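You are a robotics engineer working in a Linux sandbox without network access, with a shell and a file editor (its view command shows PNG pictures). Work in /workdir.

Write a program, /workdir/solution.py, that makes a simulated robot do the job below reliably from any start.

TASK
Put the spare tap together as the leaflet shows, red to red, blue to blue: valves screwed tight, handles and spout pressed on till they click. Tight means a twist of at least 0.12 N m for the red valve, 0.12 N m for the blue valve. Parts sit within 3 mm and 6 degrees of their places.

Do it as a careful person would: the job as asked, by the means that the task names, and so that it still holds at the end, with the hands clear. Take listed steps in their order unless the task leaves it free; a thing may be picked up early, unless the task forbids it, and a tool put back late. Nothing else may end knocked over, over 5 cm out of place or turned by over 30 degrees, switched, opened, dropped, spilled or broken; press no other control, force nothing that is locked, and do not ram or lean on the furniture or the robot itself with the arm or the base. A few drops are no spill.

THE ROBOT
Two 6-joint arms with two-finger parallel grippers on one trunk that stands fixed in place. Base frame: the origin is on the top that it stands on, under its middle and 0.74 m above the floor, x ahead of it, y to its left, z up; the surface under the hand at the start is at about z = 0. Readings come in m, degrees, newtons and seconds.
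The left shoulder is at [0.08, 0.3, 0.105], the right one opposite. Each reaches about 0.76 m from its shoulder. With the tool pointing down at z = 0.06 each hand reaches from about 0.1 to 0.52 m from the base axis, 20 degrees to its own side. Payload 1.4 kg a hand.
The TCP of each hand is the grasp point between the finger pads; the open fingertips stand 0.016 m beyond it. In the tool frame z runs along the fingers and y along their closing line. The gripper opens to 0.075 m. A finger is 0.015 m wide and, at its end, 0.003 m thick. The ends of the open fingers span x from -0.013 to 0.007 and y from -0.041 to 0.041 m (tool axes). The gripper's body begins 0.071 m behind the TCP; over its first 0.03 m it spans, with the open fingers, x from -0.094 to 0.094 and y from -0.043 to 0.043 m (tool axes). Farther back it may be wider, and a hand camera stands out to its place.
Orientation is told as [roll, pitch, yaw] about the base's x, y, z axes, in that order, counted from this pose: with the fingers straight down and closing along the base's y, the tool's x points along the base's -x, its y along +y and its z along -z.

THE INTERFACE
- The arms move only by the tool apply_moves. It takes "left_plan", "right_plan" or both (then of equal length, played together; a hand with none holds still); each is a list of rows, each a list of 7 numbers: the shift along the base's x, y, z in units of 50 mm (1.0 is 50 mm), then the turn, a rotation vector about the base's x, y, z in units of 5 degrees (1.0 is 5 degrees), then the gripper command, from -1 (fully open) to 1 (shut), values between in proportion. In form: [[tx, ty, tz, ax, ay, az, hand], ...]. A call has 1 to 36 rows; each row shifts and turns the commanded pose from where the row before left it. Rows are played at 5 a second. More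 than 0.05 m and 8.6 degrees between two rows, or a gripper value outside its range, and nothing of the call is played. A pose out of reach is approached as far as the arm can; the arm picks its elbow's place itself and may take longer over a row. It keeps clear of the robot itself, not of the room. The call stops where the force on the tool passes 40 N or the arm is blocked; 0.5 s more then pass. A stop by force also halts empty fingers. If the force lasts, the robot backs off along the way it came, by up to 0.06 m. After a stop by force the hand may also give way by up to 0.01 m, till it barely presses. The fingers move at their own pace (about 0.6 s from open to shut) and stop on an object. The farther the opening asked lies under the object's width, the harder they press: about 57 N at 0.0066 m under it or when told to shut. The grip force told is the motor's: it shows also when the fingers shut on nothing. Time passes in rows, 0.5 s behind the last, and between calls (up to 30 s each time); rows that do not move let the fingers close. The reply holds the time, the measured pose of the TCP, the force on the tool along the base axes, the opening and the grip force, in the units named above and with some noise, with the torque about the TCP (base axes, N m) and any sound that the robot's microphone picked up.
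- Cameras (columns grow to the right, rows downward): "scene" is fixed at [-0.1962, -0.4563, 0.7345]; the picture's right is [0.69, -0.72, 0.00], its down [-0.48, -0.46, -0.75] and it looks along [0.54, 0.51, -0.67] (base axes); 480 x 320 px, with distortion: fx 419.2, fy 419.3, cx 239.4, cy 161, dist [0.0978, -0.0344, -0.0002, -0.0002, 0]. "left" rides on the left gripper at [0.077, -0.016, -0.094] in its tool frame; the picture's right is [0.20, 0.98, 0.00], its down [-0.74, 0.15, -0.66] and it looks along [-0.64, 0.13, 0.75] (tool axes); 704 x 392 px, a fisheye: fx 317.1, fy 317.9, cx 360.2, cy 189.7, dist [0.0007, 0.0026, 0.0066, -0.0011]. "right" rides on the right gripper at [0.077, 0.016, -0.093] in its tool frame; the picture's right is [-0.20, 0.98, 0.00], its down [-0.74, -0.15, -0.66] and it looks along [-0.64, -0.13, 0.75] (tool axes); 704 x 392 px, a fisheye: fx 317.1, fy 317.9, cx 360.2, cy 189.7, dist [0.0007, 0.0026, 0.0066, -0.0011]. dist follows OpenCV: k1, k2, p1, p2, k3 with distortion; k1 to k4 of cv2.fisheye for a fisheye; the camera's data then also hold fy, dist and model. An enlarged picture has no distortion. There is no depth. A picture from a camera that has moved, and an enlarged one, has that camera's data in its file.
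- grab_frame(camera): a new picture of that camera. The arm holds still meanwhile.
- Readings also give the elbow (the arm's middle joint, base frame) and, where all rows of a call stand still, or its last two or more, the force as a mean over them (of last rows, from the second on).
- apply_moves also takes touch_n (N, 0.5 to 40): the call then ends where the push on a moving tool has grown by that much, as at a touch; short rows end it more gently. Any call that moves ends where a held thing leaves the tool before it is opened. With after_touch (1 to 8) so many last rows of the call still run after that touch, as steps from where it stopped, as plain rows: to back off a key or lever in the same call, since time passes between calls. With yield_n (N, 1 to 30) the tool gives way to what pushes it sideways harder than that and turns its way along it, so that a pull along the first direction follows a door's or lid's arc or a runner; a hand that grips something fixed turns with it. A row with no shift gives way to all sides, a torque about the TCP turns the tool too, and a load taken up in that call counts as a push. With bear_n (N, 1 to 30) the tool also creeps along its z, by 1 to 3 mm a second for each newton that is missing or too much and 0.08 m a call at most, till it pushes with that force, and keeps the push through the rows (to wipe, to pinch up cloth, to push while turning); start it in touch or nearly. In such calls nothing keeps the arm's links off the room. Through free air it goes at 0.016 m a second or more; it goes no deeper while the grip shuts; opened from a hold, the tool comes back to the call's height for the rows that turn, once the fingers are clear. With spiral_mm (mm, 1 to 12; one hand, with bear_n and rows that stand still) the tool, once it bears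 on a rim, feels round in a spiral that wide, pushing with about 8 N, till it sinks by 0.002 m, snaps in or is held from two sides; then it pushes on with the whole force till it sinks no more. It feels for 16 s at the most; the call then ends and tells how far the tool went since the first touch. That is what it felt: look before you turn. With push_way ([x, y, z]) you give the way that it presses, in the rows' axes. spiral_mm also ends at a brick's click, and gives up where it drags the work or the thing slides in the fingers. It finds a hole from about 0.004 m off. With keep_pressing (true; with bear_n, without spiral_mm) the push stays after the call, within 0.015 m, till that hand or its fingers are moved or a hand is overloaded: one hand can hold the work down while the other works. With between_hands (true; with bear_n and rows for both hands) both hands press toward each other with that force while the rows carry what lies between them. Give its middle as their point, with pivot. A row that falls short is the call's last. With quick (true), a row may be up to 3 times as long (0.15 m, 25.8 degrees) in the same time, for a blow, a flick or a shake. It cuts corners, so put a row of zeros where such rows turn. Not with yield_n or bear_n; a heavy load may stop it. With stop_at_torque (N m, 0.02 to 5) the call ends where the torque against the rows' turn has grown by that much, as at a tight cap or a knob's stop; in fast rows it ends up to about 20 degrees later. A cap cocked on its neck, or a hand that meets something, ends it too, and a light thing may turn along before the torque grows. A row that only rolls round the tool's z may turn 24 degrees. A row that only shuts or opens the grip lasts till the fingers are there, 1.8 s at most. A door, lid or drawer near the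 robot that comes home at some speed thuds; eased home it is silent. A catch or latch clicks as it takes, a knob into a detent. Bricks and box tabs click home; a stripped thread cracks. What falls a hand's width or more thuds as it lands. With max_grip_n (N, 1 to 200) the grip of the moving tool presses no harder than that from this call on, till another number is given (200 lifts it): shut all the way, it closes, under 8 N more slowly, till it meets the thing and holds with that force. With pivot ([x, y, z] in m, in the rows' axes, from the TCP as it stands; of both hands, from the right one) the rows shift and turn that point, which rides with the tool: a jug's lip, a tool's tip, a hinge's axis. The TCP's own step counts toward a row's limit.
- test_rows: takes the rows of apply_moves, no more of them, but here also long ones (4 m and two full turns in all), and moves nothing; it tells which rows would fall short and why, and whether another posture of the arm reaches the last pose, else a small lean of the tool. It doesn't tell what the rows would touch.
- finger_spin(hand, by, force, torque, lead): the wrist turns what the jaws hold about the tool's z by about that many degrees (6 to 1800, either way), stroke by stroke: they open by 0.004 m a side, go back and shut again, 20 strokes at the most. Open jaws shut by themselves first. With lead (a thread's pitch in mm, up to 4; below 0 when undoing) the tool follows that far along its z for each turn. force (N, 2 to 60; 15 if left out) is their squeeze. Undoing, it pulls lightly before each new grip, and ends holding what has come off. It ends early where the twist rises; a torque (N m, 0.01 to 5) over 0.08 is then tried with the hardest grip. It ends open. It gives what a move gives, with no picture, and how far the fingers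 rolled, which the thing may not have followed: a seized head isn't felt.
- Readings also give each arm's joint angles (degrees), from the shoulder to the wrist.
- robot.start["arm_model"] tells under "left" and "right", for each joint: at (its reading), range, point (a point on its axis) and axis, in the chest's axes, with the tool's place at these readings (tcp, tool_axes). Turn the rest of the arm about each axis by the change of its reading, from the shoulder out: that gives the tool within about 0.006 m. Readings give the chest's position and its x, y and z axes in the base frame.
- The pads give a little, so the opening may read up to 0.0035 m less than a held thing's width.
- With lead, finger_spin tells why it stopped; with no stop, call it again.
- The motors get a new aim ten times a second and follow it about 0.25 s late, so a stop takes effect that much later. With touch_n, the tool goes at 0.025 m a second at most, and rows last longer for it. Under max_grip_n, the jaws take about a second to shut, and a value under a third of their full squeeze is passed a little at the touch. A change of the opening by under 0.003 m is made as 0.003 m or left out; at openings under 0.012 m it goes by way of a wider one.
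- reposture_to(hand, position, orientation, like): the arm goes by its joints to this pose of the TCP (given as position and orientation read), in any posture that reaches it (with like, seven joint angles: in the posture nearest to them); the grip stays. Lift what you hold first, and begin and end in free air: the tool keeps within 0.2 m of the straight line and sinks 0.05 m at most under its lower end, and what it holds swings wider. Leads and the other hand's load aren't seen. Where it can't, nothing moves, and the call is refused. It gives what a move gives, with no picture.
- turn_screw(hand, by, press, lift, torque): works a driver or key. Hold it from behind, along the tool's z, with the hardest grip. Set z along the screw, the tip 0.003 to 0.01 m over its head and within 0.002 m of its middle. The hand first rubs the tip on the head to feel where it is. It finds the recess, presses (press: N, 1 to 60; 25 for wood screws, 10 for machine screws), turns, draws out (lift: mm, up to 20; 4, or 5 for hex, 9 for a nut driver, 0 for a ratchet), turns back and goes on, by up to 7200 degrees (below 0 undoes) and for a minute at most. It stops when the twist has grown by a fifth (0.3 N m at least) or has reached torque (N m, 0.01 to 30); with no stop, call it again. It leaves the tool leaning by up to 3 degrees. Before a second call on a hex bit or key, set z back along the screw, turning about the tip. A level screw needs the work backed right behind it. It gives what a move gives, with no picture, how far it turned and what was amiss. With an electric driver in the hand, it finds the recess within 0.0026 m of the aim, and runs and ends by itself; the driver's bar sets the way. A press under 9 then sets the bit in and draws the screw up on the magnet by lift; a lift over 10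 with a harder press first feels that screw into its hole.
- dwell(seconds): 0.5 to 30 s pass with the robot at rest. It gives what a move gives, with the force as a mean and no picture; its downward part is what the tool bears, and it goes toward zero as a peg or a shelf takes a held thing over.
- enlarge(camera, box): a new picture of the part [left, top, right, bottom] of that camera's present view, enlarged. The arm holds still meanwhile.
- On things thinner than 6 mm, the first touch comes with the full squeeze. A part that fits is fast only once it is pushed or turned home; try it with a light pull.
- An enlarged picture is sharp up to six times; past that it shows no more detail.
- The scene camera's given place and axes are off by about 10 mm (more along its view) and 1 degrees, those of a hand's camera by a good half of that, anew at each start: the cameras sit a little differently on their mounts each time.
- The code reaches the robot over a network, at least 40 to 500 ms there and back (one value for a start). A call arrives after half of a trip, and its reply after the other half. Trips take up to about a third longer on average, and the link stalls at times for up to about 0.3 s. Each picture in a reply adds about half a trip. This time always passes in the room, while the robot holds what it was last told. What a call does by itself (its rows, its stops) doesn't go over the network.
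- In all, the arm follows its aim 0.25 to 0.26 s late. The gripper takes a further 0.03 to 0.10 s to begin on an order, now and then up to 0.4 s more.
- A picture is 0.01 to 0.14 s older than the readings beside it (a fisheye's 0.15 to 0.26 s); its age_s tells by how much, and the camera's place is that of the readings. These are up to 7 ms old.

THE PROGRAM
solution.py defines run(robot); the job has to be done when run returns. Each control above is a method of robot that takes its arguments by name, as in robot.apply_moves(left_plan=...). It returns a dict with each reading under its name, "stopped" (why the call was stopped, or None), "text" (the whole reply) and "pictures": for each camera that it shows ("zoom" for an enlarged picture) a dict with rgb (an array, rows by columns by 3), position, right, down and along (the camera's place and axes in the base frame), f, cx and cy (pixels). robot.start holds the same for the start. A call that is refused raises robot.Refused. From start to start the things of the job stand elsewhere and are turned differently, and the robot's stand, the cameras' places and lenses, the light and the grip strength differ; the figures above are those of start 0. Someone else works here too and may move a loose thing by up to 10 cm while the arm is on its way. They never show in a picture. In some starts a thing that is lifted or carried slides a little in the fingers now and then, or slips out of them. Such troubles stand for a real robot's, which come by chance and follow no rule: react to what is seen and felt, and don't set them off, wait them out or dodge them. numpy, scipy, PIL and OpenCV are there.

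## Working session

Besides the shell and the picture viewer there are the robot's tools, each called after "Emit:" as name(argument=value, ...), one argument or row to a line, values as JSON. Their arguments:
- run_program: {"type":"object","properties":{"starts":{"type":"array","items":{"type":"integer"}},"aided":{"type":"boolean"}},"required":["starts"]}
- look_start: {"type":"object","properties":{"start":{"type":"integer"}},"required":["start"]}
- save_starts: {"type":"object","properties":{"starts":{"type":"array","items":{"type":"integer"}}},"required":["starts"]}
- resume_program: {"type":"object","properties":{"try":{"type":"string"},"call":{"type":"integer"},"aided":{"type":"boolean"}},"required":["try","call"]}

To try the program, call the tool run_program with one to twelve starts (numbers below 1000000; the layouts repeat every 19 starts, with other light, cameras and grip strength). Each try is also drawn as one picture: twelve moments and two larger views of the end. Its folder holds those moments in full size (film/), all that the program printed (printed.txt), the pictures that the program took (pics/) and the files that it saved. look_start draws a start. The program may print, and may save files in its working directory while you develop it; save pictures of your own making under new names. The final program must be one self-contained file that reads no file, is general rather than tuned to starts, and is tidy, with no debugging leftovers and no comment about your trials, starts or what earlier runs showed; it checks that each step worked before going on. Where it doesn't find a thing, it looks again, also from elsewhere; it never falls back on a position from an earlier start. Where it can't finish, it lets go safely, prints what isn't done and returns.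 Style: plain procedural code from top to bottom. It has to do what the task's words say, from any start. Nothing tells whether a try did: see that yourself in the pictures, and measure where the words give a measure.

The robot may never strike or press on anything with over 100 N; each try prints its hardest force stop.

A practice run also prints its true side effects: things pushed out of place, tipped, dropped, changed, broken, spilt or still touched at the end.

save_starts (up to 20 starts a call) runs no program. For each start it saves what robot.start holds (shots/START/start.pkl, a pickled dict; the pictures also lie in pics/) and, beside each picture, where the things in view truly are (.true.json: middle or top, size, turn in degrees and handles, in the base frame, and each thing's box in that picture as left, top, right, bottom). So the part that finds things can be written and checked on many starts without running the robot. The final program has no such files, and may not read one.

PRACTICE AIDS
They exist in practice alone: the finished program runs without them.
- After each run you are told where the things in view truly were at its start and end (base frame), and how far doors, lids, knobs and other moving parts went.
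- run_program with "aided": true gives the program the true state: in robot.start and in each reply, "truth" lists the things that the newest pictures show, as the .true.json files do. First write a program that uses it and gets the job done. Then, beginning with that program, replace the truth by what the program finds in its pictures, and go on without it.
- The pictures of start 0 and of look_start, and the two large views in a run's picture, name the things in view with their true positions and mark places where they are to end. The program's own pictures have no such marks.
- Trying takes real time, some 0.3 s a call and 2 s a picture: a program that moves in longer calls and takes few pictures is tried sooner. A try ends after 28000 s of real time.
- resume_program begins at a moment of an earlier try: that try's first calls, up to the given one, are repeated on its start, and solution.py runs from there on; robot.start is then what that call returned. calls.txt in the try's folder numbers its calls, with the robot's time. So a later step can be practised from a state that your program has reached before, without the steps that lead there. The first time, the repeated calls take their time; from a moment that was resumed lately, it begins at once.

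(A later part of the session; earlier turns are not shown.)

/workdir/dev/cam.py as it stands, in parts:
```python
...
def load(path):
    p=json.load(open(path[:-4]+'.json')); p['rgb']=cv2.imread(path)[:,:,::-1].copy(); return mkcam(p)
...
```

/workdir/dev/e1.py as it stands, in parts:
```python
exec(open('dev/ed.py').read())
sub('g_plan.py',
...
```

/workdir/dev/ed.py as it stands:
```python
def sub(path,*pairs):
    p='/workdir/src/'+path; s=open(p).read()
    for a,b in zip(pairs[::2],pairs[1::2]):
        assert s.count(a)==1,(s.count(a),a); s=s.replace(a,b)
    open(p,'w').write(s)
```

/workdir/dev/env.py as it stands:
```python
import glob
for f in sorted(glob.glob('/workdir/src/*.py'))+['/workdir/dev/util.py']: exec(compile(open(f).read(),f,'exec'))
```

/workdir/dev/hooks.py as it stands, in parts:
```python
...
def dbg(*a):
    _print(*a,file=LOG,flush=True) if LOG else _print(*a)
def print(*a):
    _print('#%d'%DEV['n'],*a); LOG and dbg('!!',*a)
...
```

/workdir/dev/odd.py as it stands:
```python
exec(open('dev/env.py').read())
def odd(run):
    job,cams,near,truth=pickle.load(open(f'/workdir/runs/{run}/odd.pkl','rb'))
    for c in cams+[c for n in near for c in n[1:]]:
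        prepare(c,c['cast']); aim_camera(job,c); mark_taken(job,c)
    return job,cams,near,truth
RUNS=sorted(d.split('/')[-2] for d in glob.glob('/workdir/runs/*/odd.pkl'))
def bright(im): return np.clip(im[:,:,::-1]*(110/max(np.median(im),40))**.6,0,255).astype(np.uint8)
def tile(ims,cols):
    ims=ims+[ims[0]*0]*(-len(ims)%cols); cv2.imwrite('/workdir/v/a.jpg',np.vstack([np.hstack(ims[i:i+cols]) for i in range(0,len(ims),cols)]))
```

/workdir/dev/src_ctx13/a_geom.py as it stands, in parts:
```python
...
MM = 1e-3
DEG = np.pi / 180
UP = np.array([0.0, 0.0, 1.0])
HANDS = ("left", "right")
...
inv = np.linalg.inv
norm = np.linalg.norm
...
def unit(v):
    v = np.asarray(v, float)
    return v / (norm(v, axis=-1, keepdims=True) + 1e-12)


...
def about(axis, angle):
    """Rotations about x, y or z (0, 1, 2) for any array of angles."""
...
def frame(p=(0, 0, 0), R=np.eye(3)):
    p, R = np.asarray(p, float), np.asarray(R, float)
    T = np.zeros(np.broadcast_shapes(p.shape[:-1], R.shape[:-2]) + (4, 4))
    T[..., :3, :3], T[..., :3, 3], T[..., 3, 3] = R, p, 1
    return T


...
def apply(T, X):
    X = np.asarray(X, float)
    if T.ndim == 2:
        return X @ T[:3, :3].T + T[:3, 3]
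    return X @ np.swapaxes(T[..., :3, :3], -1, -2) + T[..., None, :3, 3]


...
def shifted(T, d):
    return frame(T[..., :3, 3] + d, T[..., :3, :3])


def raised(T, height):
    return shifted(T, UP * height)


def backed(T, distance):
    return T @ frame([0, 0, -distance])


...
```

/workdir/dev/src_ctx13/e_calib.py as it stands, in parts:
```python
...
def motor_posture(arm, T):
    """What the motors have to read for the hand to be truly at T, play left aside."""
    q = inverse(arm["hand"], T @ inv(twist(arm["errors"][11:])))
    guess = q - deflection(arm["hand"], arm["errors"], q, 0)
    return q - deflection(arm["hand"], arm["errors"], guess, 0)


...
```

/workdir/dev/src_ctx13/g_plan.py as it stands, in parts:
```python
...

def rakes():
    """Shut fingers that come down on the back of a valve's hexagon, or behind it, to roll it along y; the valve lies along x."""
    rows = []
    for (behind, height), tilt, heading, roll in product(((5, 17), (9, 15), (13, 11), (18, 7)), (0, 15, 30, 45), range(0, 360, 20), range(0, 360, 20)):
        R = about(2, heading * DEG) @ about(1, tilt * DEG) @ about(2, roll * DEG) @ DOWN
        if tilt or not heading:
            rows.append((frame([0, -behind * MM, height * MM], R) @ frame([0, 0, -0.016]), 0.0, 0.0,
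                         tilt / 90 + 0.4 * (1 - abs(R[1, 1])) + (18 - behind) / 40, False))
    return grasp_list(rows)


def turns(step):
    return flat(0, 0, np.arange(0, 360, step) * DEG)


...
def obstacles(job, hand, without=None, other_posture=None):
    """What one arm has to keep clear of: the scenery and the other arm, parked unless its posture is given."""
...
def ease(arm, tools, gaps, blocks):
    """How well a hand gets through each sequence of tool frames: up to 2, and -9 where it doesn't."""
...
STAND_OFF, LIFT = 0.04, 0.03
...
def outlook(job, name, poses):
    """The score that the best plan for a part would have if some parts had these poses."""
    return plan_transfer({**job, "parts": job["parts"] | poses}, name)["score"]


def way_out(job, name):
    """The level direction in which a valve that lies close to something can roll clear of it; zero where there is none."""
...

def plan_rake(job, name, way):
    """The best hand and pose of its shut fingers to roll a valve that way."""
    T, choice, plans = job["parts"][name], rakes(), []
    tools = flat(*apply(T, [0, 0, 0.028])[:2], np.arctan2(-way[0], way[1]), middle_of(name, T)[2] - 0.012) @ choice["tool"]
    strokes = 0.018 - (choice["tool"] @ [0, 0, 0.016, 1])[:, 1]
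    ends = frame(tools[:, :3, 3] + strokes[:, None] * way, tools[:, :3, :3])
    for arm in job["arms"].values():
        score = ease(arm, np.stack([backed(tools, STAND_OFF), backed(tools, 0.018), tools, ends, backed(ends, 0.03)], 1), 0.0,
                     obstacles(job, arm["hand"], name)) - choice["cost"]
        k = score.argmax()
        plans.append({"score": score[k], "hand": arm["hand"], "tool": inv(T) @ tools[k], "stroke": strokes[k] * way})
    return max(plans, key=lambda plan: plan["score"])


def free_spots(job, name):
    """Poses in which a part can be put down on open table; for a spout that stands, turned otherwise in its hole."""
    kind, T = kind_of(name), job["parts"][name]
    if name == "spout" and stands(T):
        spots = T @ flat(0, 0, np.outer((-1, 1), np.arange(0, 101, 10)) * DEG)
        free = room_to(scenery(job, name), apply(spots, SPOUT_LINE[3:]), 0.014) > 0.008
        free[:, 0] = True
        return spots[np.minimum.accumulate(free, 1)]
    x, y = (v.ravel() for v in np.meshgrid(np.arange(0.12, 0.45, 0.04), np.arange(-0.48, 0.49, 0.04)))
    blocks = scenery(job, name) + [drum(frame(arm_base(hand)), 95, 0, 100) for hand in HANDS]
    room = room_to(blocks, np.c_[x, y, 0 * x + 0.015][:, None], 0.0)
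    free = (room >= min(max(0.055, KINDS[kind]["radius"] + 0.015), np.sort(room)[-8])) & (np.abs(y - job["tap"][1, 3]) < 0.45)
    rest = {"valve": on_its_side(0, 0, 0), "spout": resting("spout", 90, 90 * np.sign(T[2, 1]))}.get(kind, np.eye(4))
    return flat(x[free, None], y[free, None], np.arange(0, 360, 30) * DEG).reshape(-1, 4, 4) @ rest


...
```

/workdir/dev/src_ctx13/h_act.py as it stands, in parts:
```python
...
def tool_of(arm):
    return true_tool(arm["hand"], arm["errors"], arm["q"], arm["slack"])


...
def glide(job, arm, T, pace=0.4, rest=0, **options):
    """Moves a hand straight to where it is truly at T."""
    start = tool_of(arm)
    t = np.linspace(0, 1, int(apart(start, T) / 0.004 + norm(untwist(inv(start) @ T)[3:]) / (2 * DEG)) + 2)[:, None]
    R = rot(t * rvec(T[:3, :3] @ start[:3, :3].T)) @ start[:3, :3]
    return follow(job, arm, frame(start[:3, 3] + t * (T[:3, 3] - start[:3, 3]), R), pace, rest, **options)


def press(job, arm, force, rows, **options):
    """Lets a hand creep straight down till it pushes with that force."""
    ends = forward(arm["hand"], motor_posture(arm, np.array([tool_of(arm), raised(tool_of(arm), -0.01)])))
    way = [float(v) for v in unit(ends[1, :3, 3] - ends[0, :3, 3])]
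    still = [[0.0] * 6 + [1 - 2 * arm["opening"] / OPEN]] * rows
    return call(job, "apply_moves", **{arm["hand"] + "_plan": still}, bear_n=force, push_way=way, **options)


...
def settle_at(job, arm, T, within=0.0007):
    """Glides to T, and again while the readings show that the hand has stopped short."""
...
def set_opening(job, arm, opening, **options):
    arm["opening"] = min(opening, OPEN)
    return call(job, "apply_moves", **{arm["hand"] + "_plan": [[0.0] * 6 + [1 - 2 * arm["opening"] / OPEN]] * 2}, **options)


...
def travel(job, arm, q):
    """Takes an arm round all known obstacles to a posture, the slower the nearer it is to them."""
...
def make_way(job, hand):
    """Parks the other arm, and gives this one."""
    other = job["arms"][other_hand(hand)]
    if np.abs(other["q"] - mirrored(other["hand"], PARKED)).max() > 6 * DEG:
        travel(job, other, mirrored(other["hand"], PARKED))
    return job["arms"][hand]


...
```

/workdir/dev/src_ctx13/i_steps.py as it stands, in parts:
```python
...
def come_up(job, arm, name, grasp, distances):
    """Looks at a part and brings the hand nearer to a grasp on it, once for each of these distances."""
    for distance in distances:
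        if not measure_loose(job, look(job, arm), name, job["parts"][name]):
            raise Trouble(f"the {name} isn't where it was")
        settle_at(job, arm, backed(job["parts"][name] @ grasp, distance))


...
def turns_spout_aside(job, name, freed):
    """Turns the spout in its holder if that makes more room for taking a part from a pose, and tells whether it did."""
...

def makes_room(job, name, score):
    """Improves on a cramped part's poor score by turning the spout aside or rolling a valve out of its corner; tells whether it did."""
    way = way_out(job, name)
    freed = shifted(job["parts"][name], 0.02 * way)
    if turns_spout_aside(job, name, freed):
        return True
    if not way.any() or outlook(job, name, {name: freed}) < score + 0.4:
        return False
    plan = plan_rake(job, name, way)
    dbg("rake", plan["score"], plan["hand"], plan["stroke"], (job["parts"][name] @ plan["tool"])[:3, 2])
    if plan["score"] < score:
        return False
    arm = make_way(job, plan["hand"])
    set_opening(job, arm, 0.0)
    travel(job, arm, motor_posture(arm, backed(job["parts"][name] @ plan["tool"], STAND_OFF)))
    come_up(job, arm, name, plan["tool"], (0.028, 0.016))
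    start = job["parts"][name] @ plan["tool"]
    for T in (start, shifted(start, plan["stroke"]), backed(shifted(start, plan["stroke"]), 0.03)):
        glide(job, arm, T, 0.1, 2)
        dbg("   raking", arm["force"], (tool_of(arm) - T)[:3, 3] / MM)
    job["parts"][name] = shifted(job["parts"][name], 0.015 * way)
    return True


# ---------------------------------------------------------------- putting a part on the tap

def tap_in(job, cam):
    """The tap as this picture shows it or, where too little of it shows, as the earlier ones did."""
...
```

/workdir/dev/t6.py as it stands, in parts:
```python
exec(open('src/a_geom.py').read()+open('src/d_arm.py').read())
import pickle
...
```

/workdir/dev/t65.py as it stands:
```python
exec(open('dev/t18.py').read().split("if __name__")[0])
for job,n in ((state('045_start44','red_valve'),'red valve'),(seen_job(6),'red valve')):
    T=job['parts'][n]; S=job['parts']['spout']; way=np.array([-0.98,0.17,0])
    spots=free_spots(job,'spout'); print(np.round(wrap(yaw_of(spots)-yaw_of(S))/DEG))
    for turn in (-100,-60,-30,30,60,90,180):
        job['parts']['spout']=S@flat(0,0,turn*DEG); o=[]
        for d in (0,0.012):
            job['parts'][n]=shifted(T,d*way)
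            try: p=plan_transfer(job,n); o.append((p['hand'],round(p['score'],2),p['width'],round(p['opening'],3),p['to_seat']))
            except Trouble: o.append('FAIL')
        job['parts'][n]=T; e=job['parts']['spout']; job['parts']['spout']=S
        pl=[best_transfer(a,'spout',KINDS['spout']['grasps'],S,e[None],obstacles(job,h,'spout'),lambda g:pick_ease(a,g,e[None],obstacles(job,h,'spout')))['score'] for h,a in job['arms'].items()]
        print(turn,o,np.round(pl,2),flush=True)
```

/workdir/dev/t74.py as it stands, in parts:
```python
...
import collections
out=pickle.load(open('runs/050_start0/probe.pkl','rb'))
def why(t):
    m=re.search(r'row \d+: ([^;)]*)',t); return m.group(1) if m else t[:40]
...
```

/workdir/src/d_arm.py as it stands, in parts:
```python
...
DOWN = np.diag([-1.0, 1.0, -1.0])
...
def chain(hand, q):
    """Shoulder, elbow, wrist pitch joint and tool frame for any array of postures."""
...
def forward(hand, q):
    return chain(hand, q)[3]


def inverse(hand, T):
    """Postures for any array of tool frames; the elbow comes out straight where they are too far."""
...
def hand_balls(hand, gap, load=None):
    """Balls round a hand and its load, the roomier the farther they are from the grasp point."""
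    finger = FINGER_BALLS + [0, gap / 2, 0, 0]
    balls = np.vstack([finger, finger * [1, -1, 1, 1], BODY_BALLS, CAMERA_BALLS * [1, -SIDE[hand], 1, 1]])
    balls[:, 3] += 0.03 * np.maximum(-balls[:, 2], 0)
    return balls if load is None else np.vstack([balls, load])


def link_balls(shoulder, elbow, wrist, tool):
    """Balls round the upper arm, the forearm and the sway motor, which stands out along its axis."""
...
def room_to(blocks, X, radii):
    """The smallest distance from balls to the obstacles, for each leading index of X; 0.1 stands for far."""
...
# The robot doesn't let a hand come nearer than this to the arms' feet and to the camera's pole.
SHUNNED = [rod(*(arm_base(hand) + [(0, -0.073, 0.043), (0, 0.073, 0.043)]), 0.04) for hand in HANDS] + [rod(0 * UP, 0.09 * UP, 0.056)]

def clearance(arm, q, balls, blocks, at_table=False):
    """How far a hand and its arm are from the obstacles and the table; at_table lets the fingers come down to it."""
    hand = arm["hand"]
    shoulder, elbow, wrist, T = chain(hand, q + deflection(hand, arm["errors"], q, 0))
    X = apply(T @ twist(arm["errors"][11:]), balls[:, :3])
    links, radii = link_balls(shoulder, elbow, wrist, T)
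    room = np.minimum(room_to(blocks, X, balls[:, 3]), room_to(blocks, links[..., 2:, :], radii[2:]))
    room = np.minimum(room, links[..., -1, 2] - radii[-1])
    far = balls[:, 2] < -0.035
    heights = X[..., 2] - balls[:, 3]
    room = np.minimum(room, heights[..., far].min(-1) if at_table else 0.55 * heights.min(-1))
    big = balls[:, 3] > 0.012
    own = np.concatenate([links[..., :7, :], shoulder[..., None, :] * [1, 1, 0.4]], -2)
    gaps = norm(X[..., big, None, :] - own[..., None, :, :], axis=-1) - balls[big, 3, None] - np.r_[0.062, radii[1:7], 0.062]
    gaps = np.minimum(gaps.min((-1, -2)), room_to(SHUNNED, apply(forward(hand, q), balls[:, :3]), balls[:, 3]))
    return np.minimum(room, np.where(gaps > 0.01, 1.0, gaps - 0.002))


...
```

```bash
cd /workdir; sed -i "s#runs/050_start0#runs/051_start0#" dev/t74.py; cat >> dev/t74.py <<'E'
print(collections.Counter((why(t),k is not None and k<=9) for a,g,Ts,k,t in out))
E
python3 dev/t74.py | cut -c1-420
```

```text
(17, 0) [ -5.  12. -59.  15.] boundary [-21. -20. -20. -19. -19. -19. -19. -19. -19. -19. -18. -18. -18. -18. -18. -18. -18. -18. -18. -18. -18. -18. -18. -18. -18. -18. -18. -18. -17. -17. -17. -17. -17. -17. -17. -17. -17. -17. -17.
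 -17. -17. -17. -17. -17. -17. -17. -17. -17. -17. -17. -17. -16. -16. -16. -16. -16. -16. -16. -16. -16. -16. -16. -16. -16. -16. -16. -16. -16. -16. -16. -16. -16. -15. -15. -15. -15. -15. -15.
 -15. -15. -15. -15. -15. -15. -15. -15. -15. -15. -15. -15. -15. -15. -15. -15. -15. -14. -14. -14. -14. -14. -14. -14. -14. -14. -14. -14. -14. -14. -14. -13. -13. -13. -13. -13. -13. -13. -13.
 -13. -13. -13. -13. -13. -13. -13. -13. -12. -12. -12. -12. -12. -12. -12. -11. -11. -11. -10. -10.] ok down to [-20. -18. -18.]
(17, 7) [ -5.  12. -59.  15.] boundary [] ok down to [1. 4. 7.]
(18, 0) [-31.  12. -59.  15.] boundary [-21. -20. -20. -20. -20. -19. -19. -19. -19. -19. -19. -19. -19. -19. -19. -18. -18. -18. -18. -18. -18. -18. -17. -17. -17. -17. -15. -15. -15. -14. -14. -13. -12. -10.] ok down to [-20. -19. -19.]
(18, 7) [-31.  12. -59.  15.] boundary [] ok down to [-7. -5. -2.]
(19, 0) [-57.  12. -59.  15.] boundary [-20. -19. -19. -19. -19. -18. -18. -18. -18. -18. -18. -18. -17. -17. -17. -17. -17. -17. -16. -16. -16. -16. -16. -16. -16. -16. -16. -16. -16. -16. -15. -15. -15. -15. -15. -15. -14. -14. -14.] ok down to [-18. -18. -18.]
(20, 0) [-83.  12. -61.  15.] boundary [-18. -17. -17. -17. -17. -17. -16. -16. -16. -16. -16. -16. -16. -16. -16. -16. -15. -15. -15. -15. -14. -14. -14. -14. -14.] ok down to [-17. -16. -16.]
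(20, 7) [-83.  12. -61.  15.] boundary [] ok down to [2. 5. 7.]
(42, 0) [ -7. -30. -77.  17.] boundary [-21. -19. -19. -16. -15. -15. -15. -15. -14. -14. -13. -12. -12. -12. -12.] ok down to [-20. -18. -17.]
(44, 0) [ -7.  30. -77.  17.] boundary [-15.  -8.] ok down to [-13. -10.   0.]
(47, 0) [-44.  30. -77.  17.] boundary [-17. -17.] ok down to [-16. -15. -13.]
(50, 0) [-81.  30. -77.  17.] boundary [-12.] ok down to [-11.  -9.  -7.]
(59, 0) [  85.   17. -100.   24.] boundary [-36. -34. -34. -34. -33. -33. -33. -32. -32. -32. -32. -31. -31. -31. -31. -31. -31. -31. -31. -31. -31. -31. -31. -31. -31. -31. -30. -30. -30. -30. -30. -30. -30. -29. -29. -29. -29. -29. -29.
 -29. -29. -29. -29. -29. -29. -29. -29. -29. -28. -28. -28. -28. -28. -28. -28. -28. -28. -28. -28. -28. -28. -28. -28. -28. -28. -28. -28. -28. -27. -27. -27. -27. -27. -27. -27. -27. -27. -27.
 -27. -27. -27. -27. -27. -27. -27. -27. -27. -27. -26. -26. -26. -26. -26. -26. -26. -26. -26. -26. -26. -26. -26. -26. -26. -26. -26. -26. -26. -25. -25. -25. -25. -25. -25. -25. -25. -25. -25.
 -25. -25. -25. -25. -25. -25. -25. -25. -25. -25. -25. -25. -25. -25. -25. -25. -25. -24. -24. -24. -24. -24. -24. -24. -24. -24. -24. -24. -24. -24. -24. -24. -24. -24. -24. -24. -24. -24. -23.
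 -23. -23. -23. -23. -23. -23. -23. -23. -23. -23. -23. -23. -23. -23. -23. -23. -23. -22. -22. -22. -22. -22. -22. -22. -22. -22. -22. -22. -22. -22. -22. -21. -21. -21. -21. -21. -21. -21. -21.
 -21. -21. -21. -21. -21. -20. -20. -20. -20. -20. -20. -20. -20. -20. -19. -19. -19. -19. -19. -19. -19. -19. -19. -19. -19. -19. -19. -18. -18. -18. -18. -18. -18. -18. -18. -18. -18. -18. -18.
 -18. -18. -18. -17. -17. -17. -17. -17. -17. -17. -17. -17. -17. -17. -17. -17. -17. -16. -16. -16. -16. -16. -16. -16. -15. -15. -15. -15. -15. -15. -15. -15. -15. -15. -15. -15. -15. -15. -15.
 -15. -14. -14. -13. -13. -12. -11.  -9.  -9.  -8.  -8.  -7.  -7.  -7.  -7.  -5.  -4.  -4.  -2.] ok down to [-34. -33. -32.]
(59, 1) [  85.   17. -100.   24.] boundary [-18. -17. -17. -17. -17. -16. -16. -16. -15. -15. -15. -15. -15. -15. -15. -15. -14. -14. -13. -13. -12. -12. -11. -11. -10. -10. -10. -10.  -9.  -9.  -9.  -8.  -7.  -7.  -7.  -4.  -3.  -2.  -1.] ok down to [-17. -16. -16.]
(59, 2) [  85.   17. -100.   24.] boundary [-12.  -9.  -6.] ok down to [-11.  -9.  -8.]
["right hand would fall short: row 30, 31, 32, 33, 34, 35, 36 (row 30: the arm would meet the robot's body; short by 0.005 m and 0.0 degrees; no clear posture reaches the last pose from here; it does with the tool turned by [-16.0, 21.0, -15.0] degrees about the base axes)", "right hand would fall short: row 23, 24, 25, 26, 27, 28, 29, 30, 31, 32, 33, 34, 35, 36 (row 23: the arm would meet the robot's body; short by 
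Counter({("the arm would meet the robot's body", False): 591, ('joint 6 at its end (1 is at the shoulder', True): 4, ('every row is in reach', False): 4, ('joint 4 at its end (1 is at the shoulder', True): 3})
```

```bash
cd /workdir; cat > dev/t75.py <<'E'
exec(open('dev/odd.py').read())
from scipy.optimize import least_squares
out=pickle.load(open('runs/051_start0/probe.pkl','rb'))
T=np.array([(Ts[k-9]+Ts[k-10])/2 for a,g,Ts,k,t in out if k and k>9 and 'body' in t[:200]])
q=inverse('right',T); shoulder,elbow,wrist,T=chain('right',q); balls=hand_balls('right',0.055)
X=apply(T,balls[:,:3]); big=balls[:,3]>0.012; sh=room_to(SHUNNED,X,balls[:,3])
def gaps(p):
    t=np.linspace(0,0.4,9)[:,None]; L=shoulder[:,None]*(1-t)+elbow[:,None]*t; r=np.interp(t[:,0],(0,0.2,0.4),p[:3])
    g=norm(X[:,big,None]-L[:,None],axis=-1)-balls[big,3,None]-r
    return np.minimum(g.min((1,2)),sh)
for p in ((.051,.04,.036),(.05,.04,.036),(.046,.036,.036),(.048,.038,.036)): print(p,np.percentile(gaps(p)*1e3,[2,10,25,50,75,90,98,100]).round(1))
links,radii=link_balls(shoulder,elbow,wrist,T)
g=np.minimum((norm(X[:,big,None]-links[:,None,:7],axis=-1)-balls[big,3,None]-radii[:7]).min((1,2)),sh); print(np.percentile(g*1e3,[2,10,25,50,75,90,98,100]).round(1))
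E
python3 dev/t75.py
```

```text
(0.051, 0.04, 0.036) [-20.4 -17.4 -14.3  -8.8  -5.   -3.2  -1.    2.7]
(0.05, 0.04, 0.036) [-19.4 -16.8 -13.7  -7.8  -4.1  -2.2  -0.    3. ]
(0.046, 0.036, 0.036) [-15.4 -13.   -9.8  -4.   -0.1   1.8   4.    7. ]
(0.048, 0.038, 0.036) [-17.4 -14.9 -11.8  -5.9  -2.1  -0.2   2.    5. ]
[-19.4 -16.2 -13.   -7.1  -3.9  -2.1   0.1   6.9]
```

```bash
cd /workdir; python3 - <<'E'
exec(open('dev/ed.py').read())
sub('d_arm.py','''    own = np.concatenate([links[..., :7, :], shoulder[..., None, :] * [1, 1, 0.4]], -2)
    gaps = norm(X[..., big, None, :] - own[..., None, :, :], axis=-1) - balls[big, 3, None] - np.r_[0.062, radii[1:7], 0.062]
''','''    gaps = norm(X[..., big, None, :] - links[..., None, :7, :], axis=-1) - balls[big, 3, None] - radii[:7]
''','1.0, gaps - 0.002))','1.0, gaps))',']), 0.04) for hand in HANDS]',']), 0.041) for hand in HANDS]')
E
(timeout 560 python3 dev/t18.py 0 1 2 4 5 6 7 8 9 > v/a.txt 2>&1 &  timeout 560 python3 dev/t18.py 10 11 12 13 14 15 16 17 18 > v/b.txt 2>&1; wait); cat v/a.txt v/b.txt; python3 dev/t65.py
```

```text
0 R-70w22/44:0.9 | R+65w22/44:1.4 | L+0:1.5 | L+10:1.5 | L-10:1.9 | L-10:1.9 | R+20z54:1.9 1s
1 L+55w22/44:1.4 | R+70w7/15:0.4>R-65w22/44:1.9 | L+0:1.6 | L+20:1.1 | L-10:1.9 | L-10:1.9 | R+20z54:1.9 4s
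2 L-70w22/44:1.6 | L+120w19/27:0.8>L+60w22/44:1.6 | L-10:1.4 | L+10:1.5 | L-10:1.9 | missing | L+20z69:0.8>L+25z39:1.1 5s
4 R-80w22/44:1.2 | R-130w19/33:0.9>R-65w22/44:1.9 | L+0:1.5 | L+10:1.5 | L-10:1.9 | L-10:1.9 | R+20z54:1.4>L+20z54:1.7 6s
5 R+65w22/44:1.4 | R-130w19/27:0.5>R-70w22/44:1.8 | L+10:1.5 | L+10:1.3 | L-10:1.9 | L-20:1.6 | R+20z54:1.9 5s
6 R-90w19/27:-2.8>R-65w22/44:1.9 | R+60w22/44:1.5 | L+0:1.6 | L+0:1.6 | L-10:1.9 | L-10:1.9 | L+20z54:1.9 3s
7 R+55w22/44:1.3 | L+55w22/44:1.8 | L+0:1.5 | L+10:1.3 | L-10:1.9 | R+0:1.8 | R+20z54:1.9 2s
8 R+55w22/36:1.1 | R+70w22/44:0.8 | R+10:1.5 | R+20:1.3 | R-10:1.9 | R-10:1.7 | R+20z54:1.6 1s
9 L+65w22/44:1.4 | R+65w22/44:1.4 | L+0:1.5 | L+0:1.6 | L-10:1.9 | L+0:1.9 | R+30z55:1.2 1s
10 R-70w22/44:1.6 | R+55w19/27:0.1>R-65w22/44:1.9 | L-10:1.4 | L+0:1.6 | L-10:1.9 | L-10:1.9 | L+20z54:1.9 6s
11 L+55w22/44:1.8 | R-80w22/44:1.2 | L+0:1.6 | L+30:0.6 | L-10:1.9 | L-10:1.9 | L+20z54:1.9 5s
12 R-65w22/44:1.9 | L-110w22/44:1.4>R-65w22/44:1.9 | L+10:1.5 | L+10:1.5 | L-10:1.9 | L-10:1.9 | L+20z54:1.6 5s
13 R+55w22/44:1.8 | R-110w22/44:1.4>R-65w22/44:1.9 | R+0:1.6 | R+0:1.6 | R+0:1.2 | R-30:1.2 | R+20z54:1.9 4s
14 R+90w19/27:0.6>R-65w22/44:1.9 | L-130w19/27:-0.8>R-65w22/44:1.9 | L+10:1.5 | L+10:1.5 | L-10:1.9 | L-10:1.9 | R+20z54:1.3>L+20z54:1.7 9s
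15 R+65w22/44:0.9 | R-120w19/41:1.1>R-65w22/44:1.9 | L+0:1.6 | L+0:1.6 | L+0:1.8 | L-10:1.7 | R+20z54:1.4>L+25z54:1.7 6s
16 L+80w19/41:1.3>R-65w22/44:1.9 | R+65w22/44:1.4 | L+0:1.5 | L+10:1.5 | L-10:1.9 | L-10:1.9 | L+20z54:1.9 6s
17 R-100w22/44:1.4>R-65w22/44:1.8 | R-65w22/44:1.9 | L-10:1.5 | L+10:1.5 | L-10:1.9 | L-10:1.8 | L+20z54:1.8 5s
18 R-120w22/44:1.4>R-70w22/44:1.7 | R-70w22/44:1.2 | L+0:1.5 | L+20:1.3 | L-10:1.9 | R+0:1.6 | R+20z54:1.9 4s
[   0.  -10.  -20.  -30.  -40.  -50.  -60.  -70.  -80.  -90. -100.    0.   10.   20.   30.   40.   50.   60.   70.   80.   90.  100.]
-100 [('left', -0.86, 0.007, 0.011, False), ('left', 0.89, 0.022, 0.03, True)] [-6.88  0.49]
-60 [('left', -0.86, 0.007, 0.011, False), ('left', 0.89, 0.022, 0.03, True)] [-6.88  0.79]
-30 [('left', -1.65, 0.019, 0.023, False), ('right', -0.32, 0.019, 0.027, False)] [1.25 1.59]
30 [('right', -2.57, 0.019, 0.023, False), ('right', -0.72, 0.019, 0.027, False)] [-0.13  1.92]
60 [('right', -1.59, 0.007, 0.015, False), ('right', -0.39, 0.007, 0.015, False)] [-0.11  1.72]
90 [('left', -0.86, 0.007, 0.011, False), ('left', 0.89, 0.022, 0.03, True)] [-0.14  0.79]
180 [('left', -0.86, 0.007, 0.011, False), ('left', 0.89, 0.022, 0.03, True)] [-6.88 -6.88]
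[   0.  -10.  -20.  -30.  -40.  -50.  -60.  -70.  -80.  -90. -100.    0.   10.   20.   30.   40.   50.   60.   70.   80.   90.  100.]
-100 [('left', -1.25, 0.007, 0.015, False), ('left', 0.73, 0.022, 0.03, True)] [-6.88  0.54]
-60 [('left', -1.25, 0.007, 0.015, False), ('left', 0.73, 0.022, 0.03, True)] [-6.88  0.79]
-30 [('left', -1.28, 0.019, 0.027, False), ('right', -0.69, 0.019, 0.023, False)] [-1.49  1.59]
30 [('right', -2.94, 0.019, 0.027, False), ('right', -1.04, 0.019, 0.023, False)] [-0.12  1.92]
60 [('right', -4.59, 0.007, 0.015, False), ('left', -1.3, 0.007, 0.015, False)] [-0.11  1.72]
90 [('left', -1.25, 0.007, 0.015, False), ('left', 0.73, 0.022, 0.03, True)] [-0.11  0.79]
180 [('left', -1.25, 0.007, 0.015, False), ('left', 0.73, 0.022, 0.03, True)] [-6.88 -6.88]
```

```bash
cd /workdir; python3 - <<'E'
exec(open('dev/ed.py').read())
s=open('src/g_plan.py').read()
a=s.index('def rakes():'); b=s.index('def turns(step):')
s=s[:a]+s[b:]
a=s.index('def plan_rake('); b=s.index('def free_spots(')
s=s[:a]+'''ROLLED = 0.013


def plan_rolling(job, name, way):
    """The best hand, and pose of its shut fingers on the back of a valve's hexagon, to roll the valve that way."""
    T, plans = job["parts"][name], []
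    tilt, heading, roll = (v.ravel() * DEG for v in np.meshgrid((0, 15, 30, 45), range(0, 360, 20), range(0, 360, 20)))
    tools = backed(frame(apply(T, [0, 0, 0.028]) - 0.004 * way + 0.007 * UP, about(2, heading) @ about(1, tilt) @ about(2, roll) @ DOWN), 0.016)
    ends = shifted(tools, 2 * ROLLED * way)
    for arm in job["arms"].values():
        score = ease(arm, np.stack([backed(tools, STAND_OFF), raised(tools, 0.015), tools, ends, backed(ends, 0.03)], 1), 0.0,
                     obstacles(job, arm["hand"], name)) - 0.6 * tilt - 0.4 * (1 - np.abs(tools[:, :3, 1] @ way))
        plans.append({"score": score.max(), "hand": arm["hand"], "tool": inv(T) @ tools[score.argmax()]})
    return max(plans, key=lambda plan: plan["score"])


'''+s[b:]
open('src/g_plan.py','w').write(s)
s=open('src/i_steps.py').read()
a=s.index('def makes_room('); b=s.index('# ---------------------------------------------------------------- putting a part on the tap')
s=s[:a]+'''def makes_room(job, name, score):
    """Improves on a cramped part's poor score by turning the spout aside or rolling a valve out of its corner; tells whether it did."""
    way = way_out(job, name)
    freed = shifted(job["parts"][name], ROLLED * way)
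    if turns_spout_aside(job, name, freed):
        return True
    if not way.any() or outlook(job, name, {name: freed}) < score + 0.4:
        return False
    plan = plan_rolling(job, name, way)
    dbg("rake", plan["score"], plan["hand"], way, (job["parts"][name] @ plan["tool"])[:3, 2])
    if plan["score"] < score:
        return False
    arm = make_way(job, plan["hand"])
    set_opening(job, arm, 0.0)
    travel(job, arm, motor_posture(arm, backed(job["parts"][name] @ plan["tool"], STAND_OFF)))
    come_up(job, arm, name, plan["tool"], (0.028, 0.016))
    settle_at(job, arm, raised(job["parts"][name] @ plan["tool"], 0.009))
    press(job, arm, 2, 6)
    dbg("   pressed", arm["force"], (tool_of(arm) - job["parts"][name] @ plan["tool"])[:3, 3] / MM)
    glide(job, arm, shifted(tool_of(arm), 2 * ROLLED * way), 0.05, 2, bear_n=2, push_way=downward(arm))
    dbg("   raked", arm["force"], (tool_of(arm) - job["parts"][name] @ plan["tool"])[:3, 3] / MM)
    glide(job, arm, backed(tool_of(arm), 0.03), 0.3, 2)
    job["parts"][name] = freed
    return True


'''+s[b:]
open('src/i_steps.py','w').write(s)
sub('h_act.py','''def press(job, arm, force, rows, **options):
    """Lets a hand creep straight down till it pushes with that force."""
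    ends = forward(arm["hand"], motor_posture(arm, np.array([tool_of(arm), raised(tool_of(arm), -0.01)])))
    way = [float(v) for v in unit(ends[1, :3, 3] - ends[0, :3, 3])]
''','''def downward(arm):
    """The way, as the motors reckon it, in which a hand truly goes straight down."""
    ends = forward(arm["hand"], motor_posture(arm, np.array([tool_of(arm), raised(tool_of(arm), -0.01)])))
    return [float(v) for v in unit(ends[1, :3, 3] - ends[0, :3, 3])]


def press(job, arm, force, rows, **options):
    """Lets a hand creep straight down till it pushes with that force."""
''','push_way=way, **options','push_way=downward(arm), **options')
E
grep -n "def backed" -A4 src/a_geom.py; grep -n "def shifted" -A5 src/a_geom.py; grep -n "def frame" -A10 src/a_geom.py; cat dev/exp6.py; dev/build.sh dev/exp6.py runs/045_start44/state_red_valve.pkl
```

```text
91:def backed(T, distance):
92-    return T @ frame([0, 0, -distance])
93-
94-
95-def apart(A, B):
83:def shifted(T, d):
84-    return frame(T[..., :3, 3] + d, T[..., :3, :3])
85-
86-
87-def raised(T, height):
88-    return shifted(T, UP * height)
57:def frame(p=(0, 0, 0), R=np.eye(3)):
58-    p, R = np.asarray(p, float), np.asarray(R, float)
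59-    T = np.zeros(np.broadcast_shapes(p.shape[:-1], R.shape[:-2]) + (4, 4))
60-    T[..., :3, :3], T[..., :3, 3], T[..., 3, 3] = R, p, 1
61-    return T
62-
63-
64-def flat(x, y, yaw=0.0, z=0.0):
65-    return frame(np.stack(np.broadcast_arrays(x, y, z), -1), about(2, yaw))
66-
67-


def run(robot):
    if 'BLOB' in globals():
        job,x=restore(robot,BLOB); job.setdefault('fallen',set()); job.setdefault('doubts',[])
        for a in job['arms'].values(): a.setdefault('failed',[])
    else:
        job=new_job(robot); survey(job); job['done']=[]
        dbg({k:(T[:3,3]*1e3).round() for k,T in job['parts'].items()})
    for name in ORDER:
        if name not in job['done']:
            mark(job,name.replace(' ','_'))
            if not fit_part(job,name): print('NOT DONE',name); break
            job['done'].append(name)
    clear_hands(job)
    print('DONE',len(job['done']))
```

Emit:
resume_program(
  try="045_start44",
  call=19,
)

```text
start 44: the program ran to its end; ended at 1889 s after 837 calls; force stops 0; side effects: none; picture: runs/052_start44/film.png
truly, at the start (base frame, m): valve shroud middle [0.263, 0.348, 0.014], turned -27.0 degrees; red valve middle [0.16, -0.214, 0.013], turned 73.0 degrees; red cross handle middle [0.343, 0.241, 0.014], turned 26.0 degrees; blue valve middle [0.399, -0.21, 0.013], turned 164.0 degrees; blue cross handle middle [0.353, 0.114, 0.014], turned 30.0 degrees; swan spout middle [0.175, -0.112, 0.089], turned -101.0 degrees; valve holder middle [0.217, -0.191, 0.014], turned -97.0 degrees; tap leaflet middle [0.564, 0.097, 0.133], turned -90.0 degrees; filter spout middle [0.337, 0.598, 0.085], turned -30.0 degrees; spout holder middle [0.31, 0.63, 0.013], turned -90.0 degrees; flow knob middle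 [0.18, 0.63, 0.011], turned -90.0 degrees; filter housing middle [0.375, 0.735, 0.051], turned -90.0 degrees
truly, at the end (base frame, m): valve shroud middle [0.24, 0.207, 0.09], turned -40.0 degrees; valve shroud middle [0.241, 0.052, 0.09], turned -38.0 degrees; red cross handle middle [0.24, 0.208, 0.12], turned -90.0 degrees; blue cross handle middle [0.24, 0.052, 0.12], turned -90.0 degrees; swan spout middle [0.191, 0.13, 0.145], turned -90.0 degrees; filter spout middle [0.337, 0.598, 0.085], turned -30.0 degrees; valve holder middle [0.234, -0.282, 0.014], turned -104.0 degrees; hose connector middle [0.27, 0.63, 0.036], turned -90.0 degrees; spout holder middle [0.31, 0.63, 0.013], turned -90.0 degrees; flow knob middle [0.18, 0.63, 0.011], turned -90.0 degrees; filter housing middle [0.28, 0.735, 0.051], turned -90.0 degrees; filter housing middle [0.185, 0.735, 0.051], turned -90.0 degrees; filter housing middle [0.375, 0.735, 0.051], turned -90.0 degrees
#87 red valve: the left hand met something
#495 spout: the left arm didn't get where it should
#528 spout: the left arm didn't get where it should
#561 spout: the left arm didn't get where it should
#593 spout: the left arm didn't get where it should
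#625 spout: the left arm didn't get where it should
#670 spout: the spout isn't where it was
#703 spout: the left arm didn't get where it should
#794 spout: it doesn't sit right yet
#856 DONE 7
```

```bash
cd /workdir; cat dev/lg.sh; grep -v -E "^\s+(d[0-9]+ fit|at |push|eased)|^(miss|stroke|twist)" runs/052_start44/log.txt | cut -c1-330 | awk 'NR<40'; echo ...; grep -n "mark spout" runs/052_start44/log.txt
```

```text
#!/bin/bash
# lg.sh run [width]: compact log without the fits
grep -v " fit \|^   at \|^stroke\|^twist\|push \|holder rise\|^   step\|^toppled\|eased" runs/$1/log.txt | sed -e "s/'opening': //; s/'width': //; s/'cost': //; s/'seats': //; s/'hand': //; s/'score': //" -E -e 's/([0-9]\.[0-9]{2})[0-9]+/\1/g; s/ +/ /g' | cut -c1-${2:-130}
== mark red_valve call 19 t 0
score -2.4632904949785477
holder flat/toppled 0.78 0.0
in socket? 0.0
aside [  0. -30. -60. -90.   0.  30.  60.  90.] [0.   0.   1.67 1.72 0.   0.   0.15 1.72]
aside 0.7747708157856512 right -99.09716090021773
gap 0.0175 0.018 [1.3 1.3 0.7]
score -1.2723367773170593
holder flat/toppled 0.69 0.0
in socket? 0.0
aside [  0. -30. -60. -90.   0.  30.  60.  90.] [ 0.   -1.22 -2.4  -1.23  0.    0.    0.    0.  ]
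aside -9 None None
rake 1.5724285148712371 right [-0.97  0.25  0.  ] [ 0.04 -0.25 -0.97]
   #66 right {'bear_n': 2} F [-0.7, -1.4, -0.8] gap 0.0 | 
   pressed [-0.7 -1.4 -0.8] [-3.61  0.91  9.75]
   #67 right {'bear_n': 2} F [0.6, 0.1, 1.4] gap 0.0 | 
   raked [0.6 0.1 1.4] [-29.88   4.54   7.28]
score 1.0630330259864378
red valve {'opening': 0.036, 'width': 0.022, 'cost': 0.2330960239735863, 'seats': True, 'score': 1.0630330259864378, 'hand': 'left', 'to_seat': True} [ 0.91  0.   -0.42] [0.23 0.21 0.06]
   #85 left {} F [-0.5, 0.9, -0.7] gap 0.036 | left hand out of reach, approached as far as the arm can: row 1 (row 1: the arm would meet the robot's body; short by 0.011 m and 0.0 degrees)
!! red valve: the left hand met something
holder flat/toppled 0.73 0.0
score 0.6277114664251138
red valve {'opening': 0.021, 'width': 0.007, 'cost': 0.6857142857142856, 'seats': False, 'score': 0.6277114664251138, 'hand': 'left', 'to_seat': False} [ 0.98  0.   -0.17] [ 0.32 -0.15  0.02]
gap 0.007 0.007 [-1.2  1.5  5.4]
   #140 left {'bear_n': 2} F [-0.2, -0.1, -0.2] gap 0.0069 | 
put down [-1.   -0.94 -0.38 -0.25  0.05  0.25]
score 1.398147704555892
red valve {'opening': 0.044, 'width': 0.022, 'cost': 0.12919992007748243, 'seats': True, 'score': 1.398147704555892, 'hand': 'left', 'to_seat': True} [ 0.91  0.   -0.42] [0.23 0.21 0.06]
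gap 0.0255 0.022 [1.3 0.1 2.5]
== mark over_red_valve call 165 t 402.8
== mark lined_red_valve call 170 t 406.0
   #171 left {'bear_n': 4} F [-13.2, -4.2, 6.5] gap 0.0255 | 
== mark on_red_valve call 173 t 414.5
{'score': 2.2242705337482334, 'hand': 'left', 'span': 2.0943951023931953, 'way': array([ 0.  ,  0.  , -0.05])} [ 0.  0. -1.]
   #224 left {'stop_at_torque': 0.12} F [0.4, 0.2, 0.3] gap 0.0237 | stopped in row 15 (left hand): the torque grew by the amount asked
seat red valve [-0.17  0.46 -0.02  0.18 -1.28 -0.  ]
== mark blue_valve call 235 t 551.9
score 1.6014217625690301
...
377:== mark spout call 488 t 1018.8
```

```bash
cd /workdir; dev/lg.sh 052_start44 330 | sed -n '/mark spout/,$p' | head -90; cat runs/052_start44/calls.txt | sed -n '470,500p' | cut -c1-200
```

```text
== mark spout call 488 t 1018.8
holder flat/toppled 0.8 0.0
in socket? 0.0
score 1.73
spout {0.04, 0.01, 0.16, True, 1.73, 'left', 'to_seat': True} [ 0.42 0. -0.91] [0.23 0.14 0.08]
 #494 left {} F [1.9, 0.9, 0.7] gap 0.04 | left hand out of reach, approached as far as the arm can: row 24 (row 24: the arm would meet the other arm; short by 0.00 m and 2.0 degrees) the left forearm leant on something, up to 8 N
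travel missed [-85.61 27.72 66.27 74.51 18.22 69.69] [-85.37 33.27 68.61 73.75 23.03 101.59] [array([-68.5 , 1.92, 87.48, 52.24, -13.48, -88.05]), array([-75.42, 13.93, 73.73, 61.83, 1.78, -9.63]), array([-85.78, 27.43, 66.81, 74.05, 17.7 , 66.54]), array([-86.18, 30.38, 67.62, 74.42, 21.04, 85.35]), array([-85.37, 33.27, 68.61,
 #495 left {} F [-0.2, 1.7, 0.9] gap 0.04 | left hand out of reach, approached as far as the arm can: row 1 (row 1: the arm would meet the other arm; short by 0.00 m and 2.0 degrees) the left forearm leant on something, up to 6 N
travel missed [-85.61 27.72 66.27 74.51 18.22 69.69] [-85.37 33.27 68.61 73.75 23.03 101.59] [array([-85.61, 27.72, 66.27, 74.51, 18.22, 69.69]), array([-85.37, 33.27, 68.61, 73.75, 23.03, 101.59])] [85.7, 27.8, 0.0, 66.3, 74.5, 108.3, -69.7]
!! spout: the left arm didn't get where it should
 #496 left {} F [-0.7, 0.0, 0.1] gap 0.07 | the left forearm leant on something, up to 7 N
holder flat/toppled 0.73 0.0
holder flat/toppled 0.7 0.0
in socket? 0.0
score 1.33
spout {0.04, 0.01, 0.16, True, 1.33, 'left', 'to_seat': True} [ 0.42 0. -0.91] [0.23 0.14 0.08]
 #527 left {} F [0.3, 3.0, 0.5] gap 0.04 | left hand out of reach, approached as far as the arm can: row 23 (row 23: the arm would meet the other arm; short by 0.00 m and 2.0 degrees) the left forearm leant on something, up to 4 N
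travel missed [-84.41 31.57 60.9 82.62 22.41 95.11] [-84.99 33.79 68.37 72.71 23.26 103.59] [array([ 58.21, -37.9 , 102.84, 82.25, -23.96, -110.89]), array([ 15.73, -26.98, 95.31, 83. , -15.8 , -56.2 ]), array([-26.72, -8.61, 83.17, 82.16, -4.73, -3.18]), array([-63.19, 9.05, 76.36, 81.9 , 9.06, 46.84]), array([-85.21, 32.78, 60
 #528 left {} F [0.0, 0.1, 2.2] gap 0.04 | left hand out of reach, approached as far as the arm can: row 2 (row 2: the arm would meet the other arm; short by 0.00 m and 2.0 degrees)
travel missed [-84.39 31.47 61.3 82.31 22.86 95.98] [-84.99 33.79 68.37 72.71 23.26 103.59] [array([-84.41, 31.57, 60.9 , 82.62, 22.41, 95.11]), array([-84.57, 31.62, 62.34, 81.78, 23.16, 98.69]), array([-85.1 , 33.11, 63.99, 78.92, 23.17, 99.95]), array([-85.09, 33.58, 66.07, 75.82, 23.16, 101.82]), array([-84.99, 33.79, 68.37,
!! spout: the left arm didn't get where it should
holder flat/toppled 0.71 0.0
holder flat/toppled 0.69 0.0
in socket? 0.0
score 1.73
spout {0.04, 0.01, 0.16, True, 1.73, 'left', 'to_seat': True} [ 0.42 0. -0.91] [0.23 0.14 0.08]
 #560 left {} F [0.4, 1.1, 0.9] gap 0.04 | left hand out of reach, approached as far as the arm can: row 23 (row 23: the arm would meet the other arm; short by 0.01 m and 1.0 degrees)
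travel missed [-84.14 31.27 63.62 79.56 22.25 99.19] [-84.61 36.6 63.82 74.05 23.12 104.7 ] [array([ 57.79, -38.22, 103.18, 82.01, -23.88, -111.19]), array([ 13.69, -24.59, 92.89, 82.7 , -11.53, -52.91]), array([-30.5 , -8.23, 82.57, 82.67, -1.48, -0.55]), array([-65.49, 11.46, 71.19, 83. , 10.81, 50.76]), array([-76.66, 23.22, 
 #561 left {} F [0.0, 1.8, 0.8] gap 0.04 | left hand out of reach, approached as far as the arm can: row 1 (row 1: the arm would meet the other arm; short by 0.01 m and 1.0 degrees)
travel missed [-84.14 31.27 63.62 79.56 22.25 99.19] [-84.61 36.6 63.82 74.05 23.12 104.7 ] [array([-84.14, 31.27, 63.62, 79.56, 22.25, 99.19]), array([-84.61, 36.6 , 63.82, 74.05, 23.12, 104.7 ])] [84.2, 31.3, 0.0, 63.7, 79.4, 112.3, -99.2]
!! spout: the left arm didn't get where it should
holder flat/toppled 0.73 0.0
holder flat/toppled 0.81 0.0
in socket? 0.0
score 1.33
spout {0.04, 0.01, 0.16, True, 1.33, 'left', 'to_seat': True} [ 0.42 0. -0.91] [0.23 0.14 0.08]
 #592 left {} F [0.0, 2.0, 0.6] gap 0.04 | left hand out of reach, approached as far as the arm can: row 22 (row 22: the arm would meet the other arm; short by 0.00 m and 2.0 degrees) the left forearm leant on something, up to 5 N
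travel missed [-84.64 30.72 62.9 70.5 17.5 71.21] [-84.48 39.87 57.69 76.96 22.85 104.79] [array([-73.7 , -2.21, 99.52, 36.38, -5.15, -87.72]), array([-74.69, 0.3 , 95.3 , 39.64, -0.23, -66.15]), array([-75.74, 5.08, 88.79, 44.66, 2.43, -38.49]), array([-79.69, 12.84, 78.56, 52.85, 9.52, -0.32]), array([-83.18, 23.39, 68.93, 62.
 #593 left {} F [0.1, 1.6, -1.0] gap 0.04 | left hand out of reach, approached as far as the arm can: row 14 (row 14: the arm would meet the other arm; short by 0.00 m and 2.0 degrees)
travel missed [-84.62 30.74 62.8 70.58 17.49 71.22] [-84.48 39.87 57.69 76.96 22.85 104.79] [array([-84.64, 30.72, 62.9 , 70.5 , 17.5 , 71.21]), array([-84.48, 39.87, 57.69, 76.96, 22.85, 104.79])] [84.7, 30.8, 0.0, 62.9, 70.5, 107.5, -71.2]
!! spout: the left arm didn't get where it should
 #594 left {} F [0.7, -0.1, 0.6] gap 0.07 | the left forearm leant on something, up to 5 N
holder flat/toppled 0.76 0.0
holder flat/toppled 0.81 0.0
in socket? 0.0
score 1.55
spout {0.04, 0.01, 0.40, True, 1.55, 'left', 'to_seat': True} [ 0.5 0. -0.87] [0.23 0.14 0.08]
 #624 left {} F [0.6, 0.7, -1.0] gap 0.04 | left hand out of reach, approached as far as the arm can: row 21 (row 21: the arm would meet the other arm; short by 0.00 m and 2.0 degrees) the left forearm leant on something, up to 5 N
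travel missed [-84.65 30.67 62.08 67.64 19.85 80.56] [-85.82 39.4 57.26 77.01 27.32 104.61] [array([-73.73, -2.17, 99.07, 36.78, -5.06, -87.67]), array([-76.43, 9.25, 82.22, 45.54, 1.41, -25.26]), array([-83.03, 17.65, 71.32, 55.64, 10.65, 24.95]), array([-84.18, 27.71, 64.86, 62.72, 17.78, 64.39]), array([-85.36, 31.95, 61.63, 
 #625 left {} F [0.3, 2.1, -1.2] gap 0.04 | left hand out of reach, approached as far as the arm can: row 1 (row 1: the arm would meet the other arm; short by 0.00 m and 2.0 degrees) the left forearm leant on something, up to 7 N
travel missed [-84.65 30.86 61.74 67.83 20.03 80.62] [-85.82 39.4 57.26 77.01 27.32 104.61] [array([-84.65, 30.67, 62.08, 67.64, 19.85, 80.56]), array([-84.74, 31.62, 60.23, 68.79, 21.04, 84.54]), array([-84.97, 32.56, 58.84, 70.35, 21.81, 88.94]), array([-85.16, 33.45, 57.45, 72.06, 22.52, 93.37]), array([-85.85, 35.17, 56.98, 
!! spout: the left arm didn't get where it should
 #626 left {} F [0.3, -0.2, 0.1] gap 0.07 | the left forearm leant on something, up to 5 N
holder flat/toppled 0.77 0.0
holder flat/toppled 0.82 0.0
in socket? 0.0
holder flat/toppled 0.82 0.0
in socket? 0.0
holder flat/toppled 0.63 0.0
in socket? 0.0
score 1.26
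spout {0.04, 0.01, 0.16, True, 1.26, 'left', 'to_seat': True} [ 0.42 0. -0.91] [0.23 0.13 0.08]
 #660 left {} F [0.3, 2.4, -0.2] gap 0.04 | left hand out of reach, approached as far as the arm can: row 31 (row 31: the arm would meet the other arm; short by 0.00 m and 2.0 degrees)
!! spout: the spout isn't where it was
holder flat/toppled 0.73 0.0
holder flat/toppled 0.8 0.0
in socket? 0.0
score 1.39
spout {0.04, 0.01, 0.3, True, 1.39, 'left', 'to_seat': True} [ 0.5 0. -0.87] [0.23 0.13 0.08]
 #701 left {} F [-0.6, 0.3, 0.9] gap 0.04 | left hand out of reach, approached as far as the arm can: row 31 (row 31: the arm would meet the other arm; short by 0.00 m and 2.0 degrees)
 #702 left {} F [0.3, 0.2, 0.5] gap 0.04 | left hand out of reach, approached as far as the arm can: row 1 (row 1: the arm would meet the other arm; short by 0.00 m and 2.0 degrees)
travel missed [-82.98 44.14 40.59 74.29 18.46 73.79] [-84.65 53.56 35.84 80.82 27.3 111.09] [array([ -67.94, 19.1 , 68.91, 49.53, -14.57, -110.14]), array([-74.17, 29.79, 52.95, 56.92, 3.55, -26.85]), array([-80.78, 39.27, 43.42, 66.68, 12.51, 40.92]), array([-84.2 , 47.38, 38.74, 78.75, 22.65, 93.73]), array([-84.65, 53.56, 35.
 #703 left {} F [-0.8, 0.8, -0.5] gap 0.04 | left hand out of reach, approached as far as the arm can: row 12 (row 12: the arm would meet the other arm; short by 0.00 m and 2.0 degrees)
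travel missed [-82.98 44.13 40.64 74.25 18.46 73.79] [-84.65 53.56 35.84 80.82 27.3 111.09] [array([-82.98, 44.14, 40.59, 74.29, 18.46, 73.79]), array([-84.51, 46.98, 39.02, 75.79, 22.02, 85.14]), array([-84.92, 49.39, 37.89, 77.49, 24.16, 95.45]), array([-84.74, 51.7 , 36.4 , 79.23, 25.7 , 103.5 ]), array([-84.65, 53.56, 35.84,
!! spout: the left arm didn't get where it should
holder flat/toppled 0.72 0.0
holder flat/toppled 0.7 0.0
in socket? 0.0
score 0.90
spout {0.04, 0.01, 0.3, True, 0.90, 'left', 'to_seat': True} [ 0.5 0. -0.87] [0.23 0.13 0.08]
gap 0.01 0.01 [-0.8 0.3 -0.4]
== mark over_spout call 771 t 1716.1
miss [-2.01 -1.01 9.37 -0.97 -0.47 -0.57]
miss [-0.56 -0.03 -0.29 0.17 0.04 0.13]
== mark lined_spout call 778 t 1721.2
 #779 left {'bear_n': 4} F [-1.2, 2.3, 2.8] gap 0.01 | 
 sunk [ 0.38 1.38 -1.74 3.01 1.76 -0.7 ]
== mark on_spout call 790 t 1744.7
seat spout [-1.11 0.89 2.65 -1.17 3.09 2.91]
!! spout: it doesn't sit right yet
470 993.7 s apply_moves
471 993.8 s grab_frame
472 994.4 s enlarge
473 996.3 s apply_moves
474 996.4 s grab_frame
475 997.0 s enlarge
476 1001.5 s apply_moves
477 1001.6 s grab_frame
478 1002.2 s enlarge
479 1004.1 s apply_moves
480 1005.5 s apply_moves
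481 1006.9 s apply_moves
482 1008.2 s apply_moves
483 1009.8 s apply_moves
484 1011.0 s apply_moves
485 1012.6 s apply_moves
486 1018.8 s apply_moves
487 1018.9 s grab_frame
488 1019.8 s enlarge
489 1023.4 s apply_moves
490 1023.5 s grab_frame
491 1025.0 s enlarge
492 1026.9 s apply_moves
493 1035.0 s apply_moves
494 1040.3 s apply_moves
495 1041.1 s apply_moves
496 1046.5 s apply_moves
497 1046.6 s grab_frame
498 1054.3 s apply_moves
499 1054.3 s grab_frame
500 1056.6 s apply_moves
```

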